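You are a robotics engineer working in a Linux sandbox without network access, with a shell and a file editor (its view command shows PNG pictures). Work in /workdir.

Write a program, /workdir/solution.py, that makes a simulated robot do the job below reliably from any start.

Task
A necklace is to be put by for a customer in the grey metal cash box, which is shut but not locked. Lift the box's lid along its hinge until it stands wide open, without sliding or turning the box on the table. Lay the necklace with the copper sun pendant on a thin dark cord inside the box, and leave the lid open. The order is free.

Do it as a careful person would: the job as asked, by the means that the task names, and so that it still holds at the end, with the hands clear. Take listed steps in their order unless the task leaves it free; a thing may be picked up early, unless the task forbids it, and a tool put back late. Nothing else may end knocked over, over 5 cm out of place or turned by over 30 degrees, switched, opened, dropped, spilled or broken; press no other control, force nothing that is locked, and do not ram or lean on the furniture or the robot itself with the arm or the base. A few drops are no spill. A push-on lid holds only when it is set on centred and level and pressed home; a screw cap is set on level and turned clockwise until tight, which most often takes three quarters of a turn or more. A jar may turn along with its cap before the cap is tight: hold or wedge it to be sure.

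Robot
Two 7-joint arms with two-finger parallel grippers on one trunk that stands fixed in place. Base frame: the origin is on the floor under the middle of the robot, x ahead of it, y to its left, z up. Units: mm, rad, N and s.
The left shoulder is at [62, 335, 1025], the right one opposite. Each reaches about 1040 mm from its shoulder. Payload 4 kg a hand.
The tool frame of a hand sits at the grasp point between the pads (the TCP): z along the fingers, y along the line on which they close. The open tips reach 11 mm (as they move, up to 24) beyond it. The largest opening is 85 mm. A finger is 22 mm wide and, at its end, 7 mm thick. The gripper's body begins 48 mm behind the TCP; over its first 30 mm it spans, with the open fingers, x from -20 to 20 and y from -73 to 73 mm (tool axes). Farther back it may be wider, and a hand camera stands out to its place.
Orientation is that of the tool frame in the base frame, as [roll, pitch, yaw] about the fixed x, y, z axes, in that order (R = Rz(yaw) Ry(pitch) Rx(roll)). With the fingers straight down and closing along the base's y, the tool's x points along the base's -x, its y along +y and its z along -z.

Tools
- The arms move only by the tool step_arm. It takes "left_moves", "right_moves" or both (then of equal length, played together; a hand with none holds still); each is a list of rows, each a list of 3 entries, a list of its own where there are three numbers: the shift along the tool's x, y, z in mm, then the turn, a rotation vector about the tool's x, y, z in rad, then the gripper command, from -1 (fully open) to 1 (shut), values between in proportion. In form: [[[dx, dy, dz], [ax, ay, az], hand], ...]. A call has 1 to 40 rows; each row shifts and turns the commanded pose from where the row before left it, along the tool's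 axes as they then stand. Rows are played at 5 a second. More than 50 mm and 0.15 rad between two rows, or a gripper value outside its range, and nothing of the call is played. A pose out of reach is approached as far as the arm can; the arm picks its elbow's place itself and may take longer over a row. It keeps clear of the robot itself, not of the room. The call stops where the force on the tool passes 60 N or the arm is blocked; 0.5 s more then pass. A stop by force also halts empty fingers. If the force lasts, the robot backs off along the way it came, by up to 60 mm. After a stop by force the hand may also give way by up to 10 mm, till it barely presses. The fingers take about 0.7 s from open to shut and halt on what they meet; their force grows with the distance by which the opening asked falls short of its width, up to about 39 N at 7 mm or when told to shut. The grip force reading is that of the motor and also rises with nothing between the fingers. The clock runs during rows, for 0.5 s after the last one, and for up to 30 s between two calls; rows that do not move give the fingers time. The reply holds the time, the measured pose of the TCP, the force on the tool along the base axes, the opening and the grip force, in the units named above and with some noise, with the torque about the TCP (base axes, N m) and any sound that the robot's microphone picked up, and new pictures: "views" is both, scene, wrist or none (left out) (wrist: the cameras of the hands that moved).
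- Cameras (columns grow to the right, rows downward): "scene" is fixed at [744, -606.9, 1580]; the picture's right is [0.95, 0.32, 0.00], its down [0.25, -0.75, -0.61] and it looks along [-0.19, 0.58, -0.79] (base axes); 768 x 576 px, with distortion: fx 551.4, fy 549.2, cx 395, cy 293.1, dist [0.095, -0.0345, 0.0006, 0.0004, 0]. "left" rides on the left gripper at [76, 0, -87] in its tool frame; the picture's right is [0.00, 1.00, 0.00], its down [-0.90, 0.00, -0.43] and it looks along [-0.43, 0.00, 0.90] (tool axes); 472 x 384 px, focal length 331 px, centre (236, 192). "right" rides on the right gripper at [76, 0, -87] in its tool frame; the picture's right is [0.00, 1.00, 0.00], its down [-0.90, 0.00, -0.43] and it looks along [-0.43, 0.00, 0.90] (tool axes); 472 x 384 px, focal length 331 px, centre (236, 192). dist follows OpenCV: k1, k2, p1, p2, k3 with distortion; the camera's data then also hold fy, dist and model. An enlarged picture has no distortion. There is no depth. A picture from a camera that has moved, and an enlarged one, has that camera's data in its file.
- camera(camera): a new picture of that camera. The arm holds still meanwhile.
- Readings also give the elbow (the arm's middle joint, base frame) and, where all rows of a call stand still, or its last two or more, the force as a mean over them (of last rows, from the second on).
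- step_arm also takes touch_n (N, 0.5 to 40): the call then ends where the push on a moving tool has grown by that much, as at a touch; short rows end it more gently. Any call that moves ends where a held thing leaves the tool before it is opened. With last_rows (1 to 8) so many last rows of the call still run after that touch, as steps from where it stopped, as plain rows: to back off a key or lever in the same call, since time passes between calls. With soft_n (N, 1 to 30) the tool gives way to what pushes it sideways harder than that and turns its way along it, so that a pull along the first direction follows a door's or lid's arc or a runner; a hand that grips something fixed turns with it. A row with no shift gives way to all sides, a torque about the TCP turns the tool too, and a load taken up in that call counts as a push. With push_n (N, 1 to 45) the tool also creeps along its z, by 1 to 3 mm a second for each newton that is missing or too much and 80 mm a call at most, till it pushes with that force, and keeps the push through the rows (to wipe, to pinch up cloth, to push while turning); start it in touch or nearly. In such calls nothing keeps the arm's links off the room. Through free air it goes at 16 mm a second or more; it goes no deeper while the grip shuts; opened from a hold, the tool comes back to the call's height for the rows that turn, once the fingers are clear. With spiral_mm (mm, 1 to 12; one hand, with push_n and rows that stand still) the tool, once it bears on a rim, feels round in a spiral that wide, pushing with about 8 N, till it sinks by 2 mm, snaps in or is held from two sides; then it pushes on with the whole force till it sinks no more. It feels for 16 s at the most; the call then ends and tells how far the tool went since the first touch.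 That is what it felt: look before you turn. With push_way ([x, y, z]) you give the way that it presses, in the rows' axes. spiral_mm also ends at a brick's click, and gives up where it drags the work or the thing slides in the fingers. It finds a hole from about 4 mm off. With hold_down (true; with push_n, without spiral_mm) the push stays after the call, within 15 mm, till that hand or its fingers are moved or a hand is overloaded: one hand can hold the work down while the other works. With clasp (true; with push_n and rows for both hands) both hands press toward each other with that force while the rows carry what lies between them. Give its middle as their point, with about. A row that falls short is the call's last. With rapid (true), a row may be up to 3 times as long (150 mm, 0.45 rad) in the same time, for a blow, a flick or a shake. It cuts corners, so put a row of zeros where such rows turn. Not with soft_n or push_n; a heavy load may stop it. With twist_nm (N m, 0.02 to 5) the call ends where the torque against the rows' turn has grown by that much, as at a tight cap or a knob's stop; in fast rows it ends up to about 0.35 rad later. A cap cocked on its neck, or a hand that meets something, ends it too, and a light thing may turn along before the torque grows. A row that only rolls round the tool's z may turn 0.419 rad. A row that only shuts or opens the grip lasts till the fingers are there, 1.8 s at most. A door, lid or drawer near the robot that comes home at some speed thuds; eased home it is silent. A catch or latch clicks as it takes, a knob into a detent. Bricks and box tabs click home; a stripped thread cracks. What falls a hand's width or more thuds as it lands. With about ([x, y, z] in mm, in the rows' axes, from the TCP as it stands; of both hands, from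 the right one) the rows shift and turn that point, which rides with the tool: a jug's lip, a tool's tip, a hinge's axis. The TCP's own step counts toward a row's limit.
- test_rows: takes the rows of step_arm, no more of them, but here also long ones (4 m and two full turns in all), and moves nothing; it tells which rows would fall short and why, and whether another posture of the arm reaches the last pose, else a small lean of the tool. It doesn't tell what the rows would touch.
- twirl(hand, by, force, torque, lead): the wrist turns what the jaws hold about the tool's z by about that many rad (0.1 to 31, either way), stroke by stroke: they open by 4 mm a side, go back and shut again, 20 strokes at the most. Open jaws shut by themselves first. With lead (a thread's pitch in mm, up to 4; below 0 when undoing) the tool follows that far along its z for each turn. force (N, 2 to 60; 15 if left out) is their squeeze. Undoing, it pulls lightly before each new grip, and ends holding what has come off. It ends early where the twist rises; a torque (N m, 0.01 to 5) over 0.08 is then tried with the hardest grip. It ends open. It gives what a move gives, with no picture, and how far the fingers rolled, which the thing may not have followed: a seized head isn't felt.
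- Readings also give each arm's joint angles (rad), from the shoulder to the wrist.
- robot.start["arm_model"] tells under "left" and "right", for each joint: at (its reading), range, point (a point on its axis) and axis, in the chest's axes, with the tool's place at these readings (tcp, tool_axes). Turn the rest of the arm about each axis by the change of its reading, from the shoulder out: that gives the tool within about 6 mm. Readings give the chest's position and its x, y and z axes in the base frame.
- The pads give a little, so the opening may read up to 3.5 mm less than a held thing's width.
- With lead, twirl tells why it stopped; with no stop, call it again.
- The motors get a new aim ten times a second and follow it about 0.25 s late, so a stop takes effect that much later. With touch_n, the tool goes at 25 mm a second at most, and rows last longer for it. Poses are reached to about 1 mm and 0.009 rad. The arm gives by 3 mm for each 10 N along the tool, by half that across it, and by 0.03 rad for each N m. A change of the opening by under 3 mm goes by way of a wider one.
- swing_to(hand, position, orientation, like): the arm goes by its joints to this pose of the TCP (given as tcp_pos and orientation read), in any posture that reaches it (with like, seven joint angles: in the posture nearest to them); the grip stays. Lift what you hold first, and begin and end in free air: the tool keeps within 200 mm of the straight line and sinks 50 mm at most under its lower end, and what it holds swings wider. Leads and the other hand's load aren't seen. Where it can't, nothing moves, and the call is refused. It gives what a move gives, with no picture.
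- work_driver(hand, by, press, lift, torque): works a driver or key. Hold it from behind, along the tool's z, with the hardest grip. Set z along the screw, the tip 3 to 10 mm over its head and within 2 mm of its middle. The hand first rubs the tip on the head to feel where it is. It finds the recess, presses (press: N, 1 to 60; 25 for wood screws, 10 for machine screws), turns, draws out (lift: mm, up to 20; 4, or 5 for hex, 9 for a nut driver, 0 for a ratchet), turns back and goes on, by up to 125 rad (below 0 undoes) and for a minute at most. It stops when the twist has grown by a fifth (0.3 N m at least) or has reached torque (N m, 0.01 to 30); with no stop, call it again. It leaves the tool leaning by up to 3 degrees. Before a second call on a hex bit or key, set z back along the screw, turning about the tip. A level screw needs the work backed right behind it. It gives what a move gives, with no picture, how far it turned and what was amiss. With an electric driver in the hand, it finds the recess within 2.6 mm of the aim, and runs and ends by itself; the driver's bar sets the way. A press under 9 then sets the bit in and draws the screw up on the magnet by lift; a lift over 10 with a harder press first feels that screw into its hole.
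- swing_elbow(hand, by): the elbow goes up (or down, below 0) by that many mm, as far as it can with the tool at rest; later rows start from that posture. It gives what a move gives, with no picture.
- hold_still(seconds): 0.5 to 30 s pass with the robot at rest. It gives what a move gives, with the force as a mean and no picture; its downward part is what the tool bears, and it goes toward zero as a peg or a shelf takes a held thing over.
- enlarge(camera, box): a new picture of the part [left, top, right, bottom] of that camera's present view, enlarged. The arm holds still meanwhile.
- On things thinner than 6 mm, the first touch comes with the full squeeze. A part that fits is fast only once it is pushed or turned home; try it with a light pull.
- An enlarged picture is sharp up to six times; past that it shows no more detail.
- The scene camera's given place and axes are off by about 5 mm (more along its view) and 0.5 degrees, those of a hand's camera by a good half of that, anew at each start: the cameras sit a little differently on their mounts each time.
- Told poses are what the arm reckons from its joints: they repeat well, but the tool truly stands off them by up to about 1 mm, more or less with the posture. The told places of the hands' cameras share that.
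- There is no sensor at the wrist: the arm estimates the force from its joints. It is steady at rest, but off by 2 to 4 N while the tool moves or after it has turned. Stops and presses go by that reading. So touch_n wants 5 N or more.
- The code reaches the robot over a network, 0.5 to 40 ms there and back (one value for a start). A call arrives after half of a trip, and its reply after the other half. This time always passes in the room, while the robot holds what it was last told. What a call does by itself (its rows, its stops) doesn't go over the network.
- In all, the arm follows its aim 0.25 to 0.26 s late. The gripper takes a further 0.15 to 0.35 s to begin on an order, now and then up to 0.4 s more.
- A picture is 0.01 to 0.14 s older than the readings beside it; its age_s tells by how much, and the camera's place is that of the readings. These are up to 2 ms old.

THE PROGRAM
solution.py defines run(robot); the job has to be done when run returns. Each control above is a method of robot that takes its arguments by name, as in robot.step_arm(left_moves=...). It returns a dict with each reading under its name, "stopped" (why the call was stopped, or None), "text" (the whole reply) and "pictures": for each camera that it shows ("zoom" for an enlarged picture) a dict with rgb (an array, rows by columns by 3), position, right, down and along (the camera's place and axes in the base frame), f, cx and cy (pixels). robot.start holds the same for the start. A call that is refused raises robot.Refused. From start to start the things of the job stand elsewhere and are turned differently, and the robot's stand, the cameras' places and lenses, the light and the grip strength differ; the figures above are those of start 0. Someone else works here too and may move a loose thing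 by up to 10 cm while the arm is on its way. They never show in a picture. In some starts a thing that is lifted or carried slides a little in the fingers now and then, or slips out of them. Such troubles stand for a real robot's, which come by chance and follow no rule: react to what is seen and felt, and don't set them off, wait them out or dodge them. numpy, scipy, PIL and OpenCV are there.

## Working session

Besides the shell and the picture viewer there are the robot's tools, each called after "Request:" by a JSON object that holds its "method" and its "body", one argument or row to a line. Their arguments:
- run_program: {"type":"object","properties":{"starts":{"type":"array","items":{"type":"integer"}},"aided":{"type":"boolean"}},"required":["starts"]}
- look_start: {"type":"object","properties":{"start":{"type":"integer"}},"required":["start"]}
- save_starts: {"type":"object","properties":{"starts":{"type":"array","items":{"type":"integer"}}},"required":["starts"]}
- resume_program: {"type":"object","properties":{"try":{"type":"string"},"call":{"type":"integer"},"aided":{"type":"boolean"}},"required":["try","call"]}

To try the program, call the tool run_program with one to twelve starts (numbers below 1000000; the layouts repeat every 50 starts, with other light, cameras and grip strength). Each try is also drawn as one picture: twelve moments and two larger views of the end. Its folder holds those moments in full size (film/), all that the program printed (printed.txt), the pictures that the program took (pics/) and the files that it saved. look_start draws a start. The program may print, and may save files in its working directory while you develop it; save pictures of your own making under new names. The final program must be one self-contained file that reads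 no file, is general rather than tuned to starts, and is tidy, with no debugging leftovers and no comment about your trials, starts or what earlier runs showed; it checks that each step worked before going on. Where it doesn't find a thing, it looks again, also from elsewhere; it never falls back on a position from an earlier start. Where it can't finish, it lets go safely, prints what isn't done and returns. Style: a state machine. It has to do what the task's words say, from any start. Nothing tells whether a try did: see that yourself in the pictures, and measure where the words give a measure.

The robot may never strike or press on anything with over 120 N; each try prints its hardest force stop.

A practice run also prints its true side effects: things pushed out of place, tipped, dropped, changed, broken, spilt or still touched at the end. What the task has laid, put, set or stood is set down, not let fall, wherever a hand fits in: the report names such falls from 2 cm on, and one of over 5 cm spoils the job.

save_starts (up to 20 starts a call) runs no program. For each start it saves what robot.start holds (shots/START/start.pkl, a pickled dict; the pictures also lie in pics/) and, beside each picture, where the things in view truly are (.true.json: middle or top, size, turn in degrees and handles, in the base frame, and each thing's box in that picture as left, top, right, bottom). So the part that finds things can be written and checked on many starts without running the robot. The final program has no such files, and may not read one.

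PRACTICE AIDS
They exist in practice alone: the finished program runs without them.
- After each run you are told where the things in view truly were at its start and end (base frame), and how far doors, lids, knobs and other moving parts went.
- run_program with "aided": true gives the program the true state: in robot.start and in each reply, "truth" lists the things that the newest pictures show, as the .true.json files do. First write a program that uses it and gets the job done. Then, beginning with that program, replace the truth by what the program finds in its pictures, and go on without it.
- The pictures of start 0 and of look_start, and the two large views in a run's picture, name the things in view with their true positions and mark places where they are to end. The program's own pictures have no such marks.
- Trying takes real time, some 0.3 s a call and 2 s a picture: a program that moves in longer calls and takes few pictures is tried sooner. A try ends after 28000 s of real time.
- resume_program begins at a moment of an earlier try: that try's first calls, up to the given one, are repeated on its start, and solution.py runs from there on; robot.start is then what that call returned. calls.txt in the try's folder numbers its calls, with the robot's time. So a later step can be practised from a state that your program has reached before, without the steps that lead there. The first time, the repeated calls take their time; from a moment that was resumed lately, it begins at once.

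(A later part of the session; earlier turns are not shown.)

Request:
{"method": "run_program", "body": {
  "starts": [330019,350013,390019,380027,380031,380036,380039]
}}

```text
start 330019: the program ran to its end; ended at 69 s after 38 calls; force stops 0; side effects: none; picture: runs/072_start330019/film.png
truly, at the start (base frame, mm): lid of the cash box middle [624.0, -358.0, 828.0], turned to -0.0 degrees (shut 0.0, open 100.0); copper sun necklace middle [691.0, 284.0, 753.0], turned -90.0 degrees; cash box middle [620.0, -358.0, 777.0], turned -94.0 degrees; malachite sun pendant middle [585.0, 28.0, 758.0], turned -90.0 degrees; lapis sun pendant middle [585.0, -27.0, 758.0], turned -90.0 degrees; turquoise shell pendant middle [580.0, 82.0, 757.0], turned -90.0 degrees; linen liner middle [602.0, -2.0, 754.0], turned -90.0 degrees; drop charm middle [577.0, 113.0, 756.0], turned -90.0 degrees; cash box key middle [553.0, -361.0, 785.0], turned to 90.0 degrees (shut 0.0, open 90.0); dolphin charm middle [586.0, 103.0, 756.0], turned -90.0 degrees; green stone pendant middle [581.0, 135.0, 759.0], turned -90.0 degrees; shell charm middle [602.0, 98.0, 756.0], turned -90.0 degrees; garnet sun pendant middle [625.0, 0.0, 758.0], turned -90.0 degrees; linen liner middle [602.0, 100.0, 753.0], turned -90.0 degrees; copper sun charm middle [616.0, 85.0, 758.0], turned -90.0 degrees; fish bead middle [626.0, 62.0, 757.0], turned -90.0 degrees
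truly, at the end (base frame, mm): lid of the cash box middle [737.0, -365.0, 878.0], turned to 100.0 degrees (shut 0.0, open 100.0); copper sun necklace middle [691.0, 284.0, 753.0], turned -90.0 degrees; open cash box top [625.0, -358.0, 753.0], turned -94.0 degrees; cash box middle [621.0, -358.0, 777.0], turned -94.0 degrees; oval hoop earring middle [688.0, 328.0, 752.0], turned -90.0 degrees; oval hoop earring middle [691.0, 309.0, 752.0], turned -90.0 degrees; large hoop earring middle [691.0, 363.0, 751.0], turned -90.0 degrees; oblong hoop earring middle [723.0, 329.0, 751.0], turned -90.0 degrees; thick hoop earring middle [726.0, 360.0, 752.0], turned -90.0 degrees; oblong hoop earring middle [726.0, 314.0, 751.0], turned -90.0 degrees; wire heart earring middle [634.0, 318.0, 753.0], turned -90.0 degrees; thick hoop earring middle [719.0, 380.0, 752.0], turned -90.0 degrees; large hoop earring middle [692.0, 387.0, 751.0], turned -90.0 degrees; wire heart earring middle [633.0, 353.0, 752.0], turned -90.0 degrees; round hoop earring middle [751.0, 358.0, 752.0], turned -90.0 degrees; round hoop earring middle [746.0, 375.0, 752.0], turned -90.0 degrees
truly, parts that move: lid of the cash box turns from 0 (shut) to 100 (open) degrees: -0 at the start, -0 to 100 on the way, 100 at the end; cash box key turns from 0 (shut) to 90 (open) degrees: 90 at the start, 90 to 90 on the way, 90 at the end
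   lip 1.95
   bear 0.75 -0.04
lift_lip: the lid has not come up with the finger
   bear 0.95 -0.04
lift_lip: the lid has not come up with the finger
   bear 4.68 0.19

start 350013: the program ran to its end; ended at 64 s after 38 calls; force stops 0; side effects: none; picture: runs/072_start350013/film.png
truly, at the start (base frame, mm): lid of the cash box middle [747.0, -358.0, 828.0], turned to -0.0 degrees (shut 0.0, open 100.0); copper sun necklace middle [791.0, 284.0, 753.0], turned -90.0 degrees; cash box middle [744.0, -360.0, 777.0], turned -58.0 degrees; cash box key middle [691.0, -401.0, 785.0], turned to 90.0 degrees (shut 0.0, open 90.0); turquoise shell pendant middle [680.0, 82.0, 757.0], turned -90.0 degrees; malachite sun pendant middle [685.0, 28.0, 758.0], turned -90.0 degrees; drop charm middle [677.0, 113.0, 756.0], turned -90.0 degrees; dolphin charm middle [686.0, 103.0, 756.0], turned -90.0 degrees; green stone pendant middle [681.0, 135.0, 759.0], turned -90.0 degrees; shell charm middle [702.0, 98.0, 756.0], turned -90.0 degrees; lapis sun pendant middle [685.0, -27.0, 758.0], turned -90.0 degrees; linen liner middle [702.0, 100.0, 753.0], turned -90.0 degrees; seahorse charm middle [709.0, 108.0, 758.0], turned -90.0 degrees; linen liner middle [702.0, -2.0, 754.0], turned -90.0 degrees; copper sun charm middle [716.0, 85.0, 758.0], turned -90.0 degrees; fish bead middle [726.0, 62.0, 757.0], turned -90.0 degrees
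truly, at the end (base frame, mm): lid of the cash box middle [843.0, -298.0, 878.0], turned to 100.0 degrees (shut 0.0, open 100.0); copper sun necklace middle [791.0, 284.0, 753.0], turned -90.0 degrees; open cash box top [749.0, -357.0, 753.0], turned -58.0 degrees; cash box middle [745.0, -359.0, 777.0], turned -58.0 degrees; beaded ring earring middle [684.0, 328.0, 752.0], turned -90.0 degrees; beaded ring earring middle [683.0, 355.0, 752.0], turned -90.0 degrees; wire heart earring middle [734.0, 318.0, 753.0], turned -90.0 degrees; wire heart earring middle [733.0, 353.0, 752.0], turned -90.0 degrees; fluted hoop earring middle [686.0, 410.0, 751.0], turned -90.0 degrees; rose quartz earring middle [743.0, 405.0, 754.0], turned -90.0 degrees; cash box key middle [691.0, -401.0, 785.0], turned to 90.0 degrees (shut 0.0, open 90.0); oval hoop earring middle [788.0, 328.0, 752.0], turned -90.0 degrees; oval hoop earring middle [791.0, 309.0, 752.0], turned -90.0 degrees; large hoop earring middle [791.0, 363.0, 751.0], turned -90.0 degrees; fluted hoop earring middle [688.0, 441.0, 751.0], turned -90.0 degrees; large hoop earring middle [792.0, 387.0, 751.0], turned -90.0 degrees
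truly, parts that move: lid of the cash box turns from 0 (shut) to 100 (open) degrees: -0 at the start, -0 to 100 on the way, 100 at the end; cash box key turns from 0 (shut) to 90 (open) degrees: 90 at the start, 90 to 90 on the way, 90 at the end
   lip 1.2
   bear -0.14 0.01
lift_lip: the lid has not come up with the finger
   bear 0.24 0.02
lift_lip: the lid has not come up with the finger
   bear 3.11 0.32

start 390019: the program ran to its end; ended at 52 s after 37 calls; force stops 0; side effects: none; picture: runs/072_start390019/film.png
truly, at the start (base frame, mm): lid of the cash box middle [624.0, -358.0, 828.0], turned to -0.0 degrees (shut 0.0, open 100.0); copper sun necklace middle [691.0, 284.0, 753.0], turned -90.0 degrees; cash box middle [620.0, -358.0, 777.0], turned -94.0 degrees; cash box key middle [553.0, -361.0, 785.0], turned to 90.0 degrees (shut 0.0, open 90.0); malachite sun pendant middle [585.0, 28.0, 758.0], turned -90.0 degrees; lapis sun pendant middle [585.0, -27.0, 758.0], turned -90.0 degrees; turquoise shell pendant middle [580.0, 82.0, 757.0], turned -90.0 degrees; drop charm middle [577.0, 113.0, 756.0], turned -90.0 degrees; linen liner middle [602.0, -2.0, 754.0], turned -90.0 degrees; dolphin charm middle [586.0, 103.0, 756.0], turned -90.0 degrees; green stone pendant middle [581.0, 135.0, 759.0], turned -90.0 degrees; shell charm middle [602.0, 98.0, 756.0], turned -90.0 degrees; linen liner middle [602.0, 100.0, 753.0], turned -90.0 degrees; garnet sun pendant middle [625.0, 0.0, 758.0], turned -90.0 degrees; copper sun charm middle [616.0, 85.0, 758.0], turned -90.0 degrees; fish bead middle [626.0, 62.0, 757.0], turned -90.0 degrees
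truly, at the end (base frame, mm): lid of the cash box middle [737.0, -365.0, 878.0], turned to 100.0 degrees (shut 0.0, open 100.0); copper sun necklace middle [691.0, 284.0, 753.0], turned -90.0 degrees; open cash box top [626.0, -358.0, 753.0], turned -93.0 degrees; cash box middle [621.0, -358.0, 777.0], turned -93.0 degrees; oval hoop earring middle [688.0, 328.0, 752.0], turned -90.0 degrees; oval hoop earring middle [691.0, 309.0, 752.0], turned -90.0 degrees; large hoop earring middle [691.0, 363.0, 751.0], turned -90.0 degrees; oblong hoop earring middle [723.0, 329.0, 751.0], turned -90.0 degrees; thick hoop earring middle [726.0, 360.0, 752.0], turned -90.0 degrees; oblong hoop earring middle [726.0, 314.0, 751.0], turned -90.0 degrees; wire heart earring middle [634.0, 318.0, 753.0], turned -90.0 degrees; thick hoop earring middle [719.0, 380.0, 752.0], turned -90.0 degrees; large hoop earring middle [692.0, 387.0, 751.0], turned -90.0 degrees; wire heart earring middle [633.0, 353.0, 752.0], turned -90.0 degrees; round hoop earring middle [751.0, 358.0, 752.0], turned -90.0 degrees; round hoop earring middle [746.0, 375.0, 752.0], turned -90.0 degrees
truly, parts that move: lid of the cash box turns from 0 (shut) to 100 (open) degrees: -0 at the start, -0 to 100 on the way, 100 at the end; cash box key turns from 0 (shut) to 90 (open) degrees: 90 at the start, 90 to 90 on the way, 90 at the end
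   lip 1.95
   bear 3.93 0.28

start 380027: the program ran to its end; ended at 52 s after 28 calls; force stops 0; side effects: none; picture: runs/072_start380027/film.png
truly, at the start (base frame, mm): lid of the cash box middle [605.0, -333.0, 828.0], turned to -0.0 degrees (shut 0.0, open 100.0); copper sun necklace middle [691.0, 334.0, 753.0], turned -90.0 degrees; cash box middle [601.0, -333.0, 777.0], turned -87.0 degrees; lapis sun pendant middle [585.0, 23.0, 758.0], turned -90.0 degrees; malachite sun pendant middle [585.0, 78.0, 758.0], turned -90.0 degrees; linen liner middle [602.0, 48.0, 754.0], turned -90.0 degrees; garnet sun pendant middle [625.0, 50.0, 758.0], turned -90.0 degrees; cash box key middle [535.0, -344.0, 785.0], turned to 90.0 degrees (shut 0.0, open 90.0); turquoise shell pendant middle [580.0, 132.0, 757.0], turned -90.0 degrees; fish bead middle [626.0, 112.0, 757.0], turned -90.0 degrees; copper sun charm middle [616.0, 136.0, 758.0], turned -90.0 degrees; dolphin charm middle [586.0, 153.0, 756.0], turned -90.0 degrees; shell charm middle [602.0, 148.0, 756.0], turned -90.0 degrees; enamel charm middle [641.0, 128.0, 756.0], turned -90.0 degrees; linen liner middle [602.0, 150.0, 753.0], turned -90.0 degrees; drop charm middle [577.0, 163.0, 756.0], turned -90.0 degrees
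truly, at the end (base frame, mm): lid of the cash box middle [718.0, -327.0, 878.0], turned to 100.0 degrees (shut 0.0, open 100.0); copper sun necklace middle [691.0, 334.0, 753.0], turned -90.0 degrees; open cash box top [607.0, -333.0, 753.0], turned -87.0 degrees; cash box middle [602.0, -333.0, 777.0], turned -87.0 degrees; carnelian copper ring middle [738.0, 263.0, 766.0], turned -91.0 degrees; wide plain copper ring middle [677.0, 251.0, 765.0], turned -90.0 degrees; jasper copper ring middle [690.0, 276.0, 757.0], turned -90.0 degrees; oval hoop earring middle [691.0, 359.0, 752.0], turned -90.0 degrees; narrow plain copper ring middle [751.0, 283.0, 760.0], turned -90.0 degrees; oval hoop earring middle [688.0, 378.0, 752.0], turned -90.0 degrees; oblong hoop earring middle [726.0, 364.0, 751.0], turned -90.0 degrees; moonstone silver ring middle [716.0, 261.0, 757.0], turned -90.0 degrees; carnelian earring middle [794.0, 266.0, 772.0], turned -90.0 degrees; wire heart earring middle [634.0, 368.0, 753.0], turned -90.0 degrees; oblong hoop earring middle [723.0, 379.0, 751.0], turned -90.0 degrees; amethyst copper ring middle [697.0, 248.0, 757.0], turned -90.0 degrees
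truly, parts that move: lid of the cash box turns from 0 (shut) to 100 (open) degrees: -0 at the start, -0 to 100 on the way, 100 at the end; cash box key turns from 0 (shut) to 90 (open) degrees: 90 at the start, 90 to 90 on the way, 90 at the end
   lip 1.95
   bear 1.97 0.35

start 380031: the program ran to its end; ended at 47 s after 26 calls; force stops 0; side effects: none; picture: runs/072_start380031/film.png
truly, at the start (base frame, mm): lid of the cash box middle [713.0, -298.0, 828.0], turned to -0.0 degrees (shut 0.0, open 100.0); copper sun necklace middle [741.0, 334.0, 753.0], turned -90.0 degrees; cash box middle [709.0, -298.0, 777.0], turned -89.0 degrees; turquoise shell pendant middle [630.0, 132.0, 757.0], turned -90.0 degrees; malachite sun pendant middle [635.0, 78.0, 758.0], turned -90.0 degrees; lapis sun pendant middle [635.0, 23.0, 758.0], turned -90.0 degrees; drop charm middle [627.0, 163.0, 756.0], turned -90.0 degrees; dolphin charm middle [636.0, 153.0, 756.0], turned -90.0 degrees; green stone pendant middle [631.0, 185.0, 759.0], turned -90.0 degrees; linen liner middle [652.0, 48.0, 754.0], turned -90.0 degrees; shell charm middle [652.0, 148.0, 756.0], turned -90.0 degrees; linen liner middle [652.0, 150.0, 753.0], turned -90.0 degrees; seahorse charm middle [659.0, 158.0, 758.0], turned -90.0 degrees; copper sun charm middle [666.0, 135.0, 758.0], turned -90.0 degrees; fish bead middle [676.0, 112.0, 757.0], turned -90.0 degrees; garnet sun pendant middle [675.0, 50.0, 758.0], turned -90.0 degrees
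truly, at the end (base frame, mm): lid of the cash box middle [827.0, -297.0, 878.0], turned to 100.0 degrees (shut 0.0, open 100.0); copper sun necklace middle [741.0, 334.0, 753.0], turned -90.0 degrees; open cash box top [715.0, -298.0, 753.0], turned -89.0 degrees; cash box middle [711.0, -298.0, 777.0], turned -89.0 degrees; wide plain copper ring middle [727.0, 251.0, 765.0], turned -90.0 degrees; wire heart earring middle [684.0, 368.0, 753.0], turned -90.0 degrees; jasper copper ring middle [740.0, 275.0, 757.0], turned -90.0 degrees; oval hoop earring middle [741.0, 359.0, 752.0], turned -90.0 degrees; oval hoop earring middle [738.0, 378.0, 752.0], turned -90.0 degrees; wire heart earring middle [683.0, 403.0, 752.0], turned -90.0 degrees; beaded ring earring middle [634.0, 378.0, 752.0], turned -90.0 degrees; copper bangle middle [647.0, 250.0, 756.0], turned -90.0 degrees; carnelian copper ring middle [788.0, 263.0, 766.0], turned -91.0 degrees; cash box key middle [644.0, -306.0, 785.0], turned to 90.0 degrees (shut 0.0, open 90.0); linen liner middle [652.0, 252.0, 754.0], turned -90.0 degrees; amethyst copper ring middle [747.0, 248.0, 757.0], turned -90.0 degrees
truly, parts that move: lid of the cash box turns from 0 (shut) to 100 (open) degrees: -0 at the start, -0 to 100 on the way, 100 at the end; cash box key turns from 0 (shut) to 90 (open) degrees: 90 at the start, 90 to 90 on the way, 90 at the end
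   lip 1.7
   bear 6.62 0.21

start 380036: the program ran to its end; ended at 41 s after 26 calls; force stops 0; side effects: none; picture: runs/072_start380036/film.png
truly, at the start (base frame, mm): lid of the cash box middle [675.0, -185.0, 828.0], turned to -0.0 degrees (shut 0.0, open 100.0); copper sun necklace middle [741.0, 334.0, 753.0], turned -90.0 degrees; cash box middle [672.0, -184.0, 777.0], turned -104.0 degrees; green stone pendant middle [631.0, 185.0, 759.0], turned -90.0 degrees; drop charm middle [627.0, 163.0, 756.0], turned -90.0 degrees; turquoise shell pendant middle [630.0, 132.0, 757.0], turned -90.0 degrees; dolphin charm middle [636.0, 153.0, 756.0], turned -90.0 degrees; shell charm middle [652.0, 148.0, 756.0], turned -90.0 degrees; copper bangle middle [647.0, 250.0, 756.0], turned -90.0 degrees; seahorse charm middle [659.0, 158.0, 758.0], turned -90.0 degrees; linen liner middle [652.0, 150.0, 753.0], turned -90.0 degrees; lapis pendant middle [672.0, 182.0, 758.0], turned -90.0 degrees; linen liner middle [652.0, 252.0, 754.0], turned -90.0 degrees; copper sun charm middle [666.0, 135.0, 758.0], turned -90.0 degrees; malachite sun pendant middle [635.0, 78.0, 758.0], turned -90.0 degrees; fish bead middle [676.0, 112.0, 757.0], turned -90.0 degrees
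truly, at the end (base frame, mm): lid of the cash box middle [786.0, -213.0, 878.0], turned to 100.0 degrees (shut 0.0, open 100.0); copper sun necklace middle [741.0, 334.0, 753.0], turned -90.0 degrees; open cash box top [678.0, -185.0, 753.0], turned -104.0 degrees; cash box middle [673.0, -184.0, 777.0], turned -104.0 degrees; wire heart earring middle [684.0, 368.0, 753.0], turned -90.0 degrees; wide plain copper ring middle [727.0, 251.0, 765.0], turned -90.0 degrees; jasper copper ring middle [740.0, 275.0, 757.0], turned -90.0 degrees; oval hoop earring middle [741.0, 359.0, 752.0], turned -90.0 degrees; beaded ring earring middle [634.0, 378.0, 752.0], turned -90.0 degrees; oval hoop earring middle [738.0, 378.0, 752.0], turned -90.0 degrees; wire heart earring middle [683.0, 403.0, 752.0], turned -90.0 degrees; copper bangle middle [647.0, 250.0, 756.0], turned -90.0 degrees; linen liner middle [652.0, 252.0, 754.0], turned -90.0 degrees; carnelian copper ring middle [788.0, 263.0, 766.0], turned -91.0 degrees; beaded ring earring middle [633.0, 405.0, 752.0], turned -90.0 degrees; amethyst copper ring middle [747.0, 248.0, 757.0], turned -90.0 degrees
truly, parts that move: lid of the cash box turns from 0 (shut) to 100 (open) degrees: -0 at the start, -0 to 100 on the way, 100 at the end; cash box key turns from 0 (shut) to 90 (open) degrees: 90 at the start, 90 to 90 on the way, 90 at the end
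   lip 1.38
   bear 2.52 0.31

start 380039: the program ran to its end; ended at 61 s after 35 calls; force stops 0; side effects: none; picture: runs/072_start380039/film.png
truly, at the start (base frame, mm): lid of the cash box middle [789.0, -345.0, 828.0], turned to -0.0 degrees (shut 0.0, open 100.0); copper sun necklace middle [791.0, 234.0, 753.0], turned -90.0 degrees; cash box middle [785.0, -346.0, 777.0], turned -80.0 degrees; cash box key middle [720.0, -364.0, 785.0], turned to 90.0 degrees (shut 0.0, open 90.0); turquoise shell pendant middle [680.0, 32.0, 757.0], turned -90.0 degrees; drop charm middle [677.0, 63.0, 756.0], turned -90.0 degrees; green stone pendant middle [681.0, 85.0, 759.0], turned -90.0 degrees; dolphin charm middle [686.0, 53.0, 756.0], turned -90.0 degrees; malachite sun pendant middle [685.0, -22.0, 758.0], turned -90.0 degrees; shell charm middle [702.0, 48.0, 756.0], turned -90.0 degrees; linen liner middle [702.0, 50.0, 753.0], turned -90.0 degrees; seahorse charm middle [709.0, 58.0, 758.0], turned -90.0 degrees; copper sun charm middle [716.0, 35.0, 758.0], turned -90.0 degrees; lapis pendant middle [722.0, 82.0, 758.0], turned -90.0 degrees; fish bead middle [726.0, 12.0, 757.0], turned -90.0 degrees; lapis sun pendant middle [685.0, -77.0, 758.0], turned -90.0 degrees
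truly, at the end (base frame, mm): lid of the cash box middle [901.0, -326.0, 878.0], turned to 100.0 degrees (shut 0.0, open 100.0); copper sun necklace middle [791.0, 234.0, 753.0], turned -90.0 degrees; open cash box top [791.0, -345.0, 753.0], turned -80.0 degrees; cash box middle [787.0, -346.0, 777.0], turned -80.0 degrees; beaded ring earring middle [683.0, 305.0, 752.0], turned -90.0 degrees; fluted hoop earring middle [686.0, 360.0, 751.0], turned -90.0 degrees; rose quartz earring middle [743.0, 355.0, 754.0], turned -90.0 degrees; wire heart earring middle [733.0, 303.0, 752.0], turned -90.0 degrees; beaded ring earring middle [684.0, 278.0, 752.0], turned -90.0 degrees; fluted hoop earring middle [688.0, 391.0, 751.0], turned -90.0 degrees; wire heart earring middle [734.0, 268.0, 753.0], turned -90.0 degrees; cash box key middle [722.0, -364.0, 785.0], turned to 90.0 degrees (shut 0.0, open 90.0); rose quartz earring middle [736.0, 408.0, 754.0], turned -90.0 degrees; large hoop earring middle [792.0, 337.0, 751.0], turned -90.0 degrees; large hoop earring middle [790.0, 313.0, 751.0], turned -90.0 degrees; oval hoop earring middle [788.0, 278.0, 752.0], turned -90.0 degrees
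truly, parts that move: lid of the cash box turns from 0 (shut) to 100 (open) degrees: -0 at the start, -0 to 100 on the way, 100 at the end; cash box key turns from 0 (shut) to 90 (open) degrees: 90 at the start, 90 to 90 on the way, 90 at the end
   lip 1.2
   bear 1.58 -0.01
lift_lip: the lid has not come up with the finger
   bear 3.7 0.3
```

```bash
cd /workdir; cat src/*.py > solution.py; python3 dev/lint.py; awk 'length>120' solution.py; cp solution.py /tmp/solution_073.py; cat src/f_necklace.py
```

```text
arity solve 254
1424 lines


# ---------------------------------------------------------------- the necklace

BEADS_LENGTH = 55.0        # from the sun's middle to where the bare cord begins
CORD_STEP = 5.0
CORD_MARKS = np.arange(BEADS_LENGTH, 236.0, CORD_STEP)
STRAND_GAPS = np.interp(CORD_MARKS, (62, 103, 143, 183), (10.0, 6.5, 3.0, 1.0))
CRADLE = np.array([0.0, 0.0, -15.0])        # where a cord rests behind the shut pads, in the tool's axes


@dataclass
class Necklace:
    """The sun pendant's place and likeness, points midway between the cord's strands, and how clearly they showed."""
    sun: np.ndarray
    likeness: float
    cord: np.ndarray
    clarity: np.ndarray

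    @property
    def score(self):
        """High where a copper disc leads into two strands that draw together."""
        return self.likeness + 2 * self.clarity[CORD_MARKS <= 140].mean()

    def at(self, length):
        """The cord's point that far from the sun, and its level direction there, toward the clasp."""
        near = np.abs(CORD_MARKS - length) <= 3 * CORD_STEP
        slope, point = np.polyfit(CORD_MARKS[near] - length, self.cord[near], 1)
        return point, unit(slope * [1, 1, 0])


def copper_spots(tint, free, pixel):
    """How much each place of a picture, with pixels of that size, looks like the middle of the pendant."""
    def blurred(image, width):
        return cv2.GaussianBlur(image.astype(np.float32), (0, 0), width / pixel)

    red, green, blue = np.moveaxis(blurred(tint, 1.0), 2, 0)
    copper = free * np.clip((red - green - 0.1) / 0.25, 0, 1) * np.clip((green - blue) / 0.15, 0, 1)
    return blurred(copper, 5.5) - 0.6 * blurred(copper, 14)


class Plan:
    """A view laid out flat round a point. Cords are sought where it is free, at the given contrast."""

    CELL = 0.6

    def __init__(self, view, middle, reach, contrast=0.2):
        self.contrast = contrast
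        offsets = np.arange(-reach, reach, self.CELL)
        self.corner = middle - [reach, reach, 0]
        grid = middle + np.dstack([*np.meshgrid(offsets, offsets), np.zeros((len(offsets),) * 2)])
        pixels = view.project(grid)
        self.free = cv2.erode(sample(view.free, pixels) * (view.depth(grid) > 30), np.ones((9, 9), np.uint8))
        self.grid, self.tint = grid, sample(view.tint, pixels)

    def at(self, image, points):
        """The image's values at the points, given by x and y."""
        return sample(image, (points[..., :2] - self.corner[:2]) / self.CELL)

    def blurred(self, image, width):
        return cv2.GaussianBlur(image.astype(np.float32), (0, 0), width / self.CELL)

    @cached_property
    def ridges(self):
        """Thin dark lines without a warm tint: their strength, and that by the cosine and sine of twice their angle."""
        dy, dx = np.gradient(self.blurred(self.tint.mean(2), 0.7), self.CELL)
        (yy, xy), xx = np.gradient(dy, self.CELL), np.gradient(dx, self.CELL, axis=1)
        warmth = self.blurred(self.tint[..., 0] - self.tint[..., 2], 1.0)
        weight = self.free * np.clip((0.35 - warmth) / 0.25, 0, 1)
        return (np.dstack([(xx + yy) / 2, (yy - xx) / 2, -xy]) * weight[..., None]).astype(np.float32)

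    @cached_property
    def bare(self):
        """1 where nothing but the table shows."""
        return (np.abs(self.tint).max(2) < 0.4) * self.free

    def line_strength(self, points, angles):
        """From 0 to 1, how clearly a thin dark line runs through each point at its angle."""
        mean, cosine, sine = np.moveaxis(self.at(self.ridges, points), -1, 0)
        turned = cosine * np.cos(2 * angles) + sine * np.sin(2 * angles)
        return np.tanh(np.maximum(mean + turned - np.abs(mean - turned), 0) / self.contrast)

    def cord_strength(self, points, angles, gap):
        """From 0 to 1, how clearly two strands, up to the gap apart, run past each point at its angle."""
        ahead = np.stack([np.cos(angles), np.sin(angles)], -1)
        aside = np.outer([1.0, 0.8, 0.5, 0.0], [-gap / 2, gap / 2])[..., None, None] * (ahead[:, ::-1] * [-1, 1])
        points = points[:, :2] + aside + np.array([-1.7, 0, 1.7])[:, None, None, None, None] * ahead
        strands = self.line_strength(points, angles).mean(0)
        return ((strands.min(1) + strands.mean(1)) / 2 * np.array([1, 0.97, 0.85, 1 - gap / 30])[:, None]).max(0)

    def suns(self, count):
        """Places of copper discs of the pendant's size with their likeness, the clearest first."""
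        score, found = copper_spots(self.tint, self.free, self.CELL), []
        while len(found) < count and score.max() > 0.2:
            row, column = np.unravel_index(score.argmax(), score.shape)
            found.append((self.grid[row, column], float(score[row, column])))
            cv2.circle(score, (int(column), int(row)), int(16 / self.CELL), 0.0, -1)
        return found

    def trace(self, sun, likeness, beam=150):
        """The likeliest run of a two-stranded cord that starts from the sun."""
        bearings, bends = (a.ravel() for a in np.meshgrid(np.arange(0, 360, 0.75) * DEG, np.arange(-30, 31, 10) * DEG))
        angles, scores = bearings + bends, -np.abs(bends)
        paths = (sun[:2] + BEADS_LENGTH * np.column_stack([np.cos(bearings), np.sin(bearings)]))[:, None]
        clarity = np.zeros((len(paths), 0))
        turns = np.array([-24, -13, -6, -2.5, 0, 2.5, 6, 13, 24]) * DEG
        for gap in STRAND_GAPS:
            seen = self.cord_strength(paths[:, -1], angles, gap)
            scores, clarity = scores + seen, np.column_stack([clarity, seen])
            order = np.argsort(-scores)
            cells = np.column_stack([paths[order, -1] / 0.7, angles[order] / (5 * DEG)]).round() @ [1e7, 1e3, 1]
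            keep = order[np.sort(np.unique(cells, return_index=True)[1])[:beam * max(1, 6 - clarity.shape[1])]]
            best = Necklace(sun, likeness, np.insert(paths[keep[0]], 2, sun[2], 1), clarity[keep[0]])
            parents, turn = np.repeat(keep, len(turns)), np.tile(turns, len(keep))
            angles, scores, clarity = angles[parents] + turn, scores[parents] - 4 * turn ** 2, clarity[parents]
            ends = paths[parents, -1] + CORD_STEP * np.column_stack([np.cos(angles), np.sin(angles)])
            paths = np.concatenate([paths[parents], ends[:, None]], 1)
        return best


def necklace_guesses(view, middle, reach):
    """What may be the necklace on the table within reach of the point, the likeliest first."""
    plan = Plan(view, np.append(middle[:2], TABLE + 1.5), reach)
    return sorted((plan.trace(*sun) for sun in plan.suns(24)), key=lambda necklace: -necklace.score)


def necklace_in_box(views, box):
    """The necklace that two views into the box show, or None; and whether both its ends are on the floor."""
    floor, sights = box.middle + (Box.FLOOR + 1.5) * UP, {}
    for view in views:
        view.position += (box.middle - fit_box([view], box, Box.WIDE_OPEN).middle) * [1, 1, 0]
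        plan = Plan(view, floor, 230, contrast=0.05)
        sights[view] = plan, [sun for sun in plan.suns(24) if box.beyond_walls(sun[0]) < 70]
        rim = view.at_height(plan.grid, box.hinge[2])
        off_the_edges = (np.abs(box.beyond_walls(plan.grid) + 3) > 5) & (np.abs(box.beyond_walls(rim)) > 6)
        plan.free *= off_the_edges & (box.local(rim)[..., 0] > 0)
    guesses = [(sights[view][0].trace(*sun), view, other)
               for view, other in (views, views[::-1]) for sun in sights[view][1]]
    guesses = [guess for guess in guesses if np.sum(guess[0].clarity[box.beyond_walls(guess[0].cord) < 0] > 0.6) >= 14]
    if not guesses:
        return None, False
    found, view, other = max(guesses, key=lambda guess: guess[0].likeness + 2 * guess[0].clarity.mean())
    (plan, suns), tail = sights[other], CORD_MARKS >= 200
    runs = np.gradient(found.cord[tail], axis=0)
    matches = [plan.cord_strength(other.at_height(view.at_height(found.cord[tail], floor[2] + rise), floor[2]),
                                  np.arctan2(runs[:, 1], runs[:, 0]), STRAND_GAPS[-1]) for rise in range(-10, 19, 2)]
    tail_down = np.minimum(matches, found.clarity[tail]).mean(1).max() > 0.33
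    return found, tail_down and any(np.linalg.norm(sun - found.sun) < 10 for sun, _ in suns)


def cord_in_hand(view, pose):
    """Whether a hand's own camera sees a dark cord run out from behind its shut pads."""
    column, row = view.project(pose[0] + pose[1] @ (CRADLE + 11 * AHEAD))
    slope, bend, rise = np.meshgrid(np.arange(-0.4, 0.4, 0.01), np.arange(-6, 7) * 1e-4, np.arange(130, row - 2, 4))
    pixels = np.stack([column + (slope + bend * (rise - 200)) * rise, row - rise], -1)
    shade = cv2.GaussianBlur(view.log.mean(2), (0, 0), 2.0)
    left, middle, right = (sample(shade, pixels + [aside, 0]) for aside in (-13, 0, 13))
    return np.clip((np.minimum(left, right) - middle) / 0.4, 0, 1).mean(-1).max() > 0.65


def crowding(view, point, along):
    """From -1 to 1: how much more of the table is covered to the left of the cord than to its right."""
    plan = Plan(view, point, 70)
    covered = plan.free - plan.bare
    runs, sides = np.mgrid[-40:20, 18:40][..., None]
    left, right = (plan.at(covered, point + runs * along + side * sides * np.cross(UP, along)).mean()
                   for side in (1, -1))
    return np.clip((left - right) / 0.3, -1, 1)


def hanging_sun(views, hold, tail):
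    """Where all the views show the pendant, hanging from the hold on the side away from the tail; or None."""
    offsets = np.mgrid[-180:10:2.5, -80:81:2.5, -180:40:2.5].reshape(3, -1).T
    lengths = np.linalg.norm(offsets, axis=1)
    offsets = offsets[(lengths > 55) & (lengths < 180) & (np.abs(offsets[:, 1]) < 20 - offsets[:, 0])]
    places = hold + offsets @ tool_frame(UP, tail).T
    spots = np.array([sample(copper_spots(view.tint, view.free, view.depth(places.mean(0)) / view.focal[0]),
                             view.project(places)) for view in views])
    scores = (spots.mean(0) + spots.min(0)) / 2
    return places[scores.argmax()] if scores.max() > 0.14 else None
```

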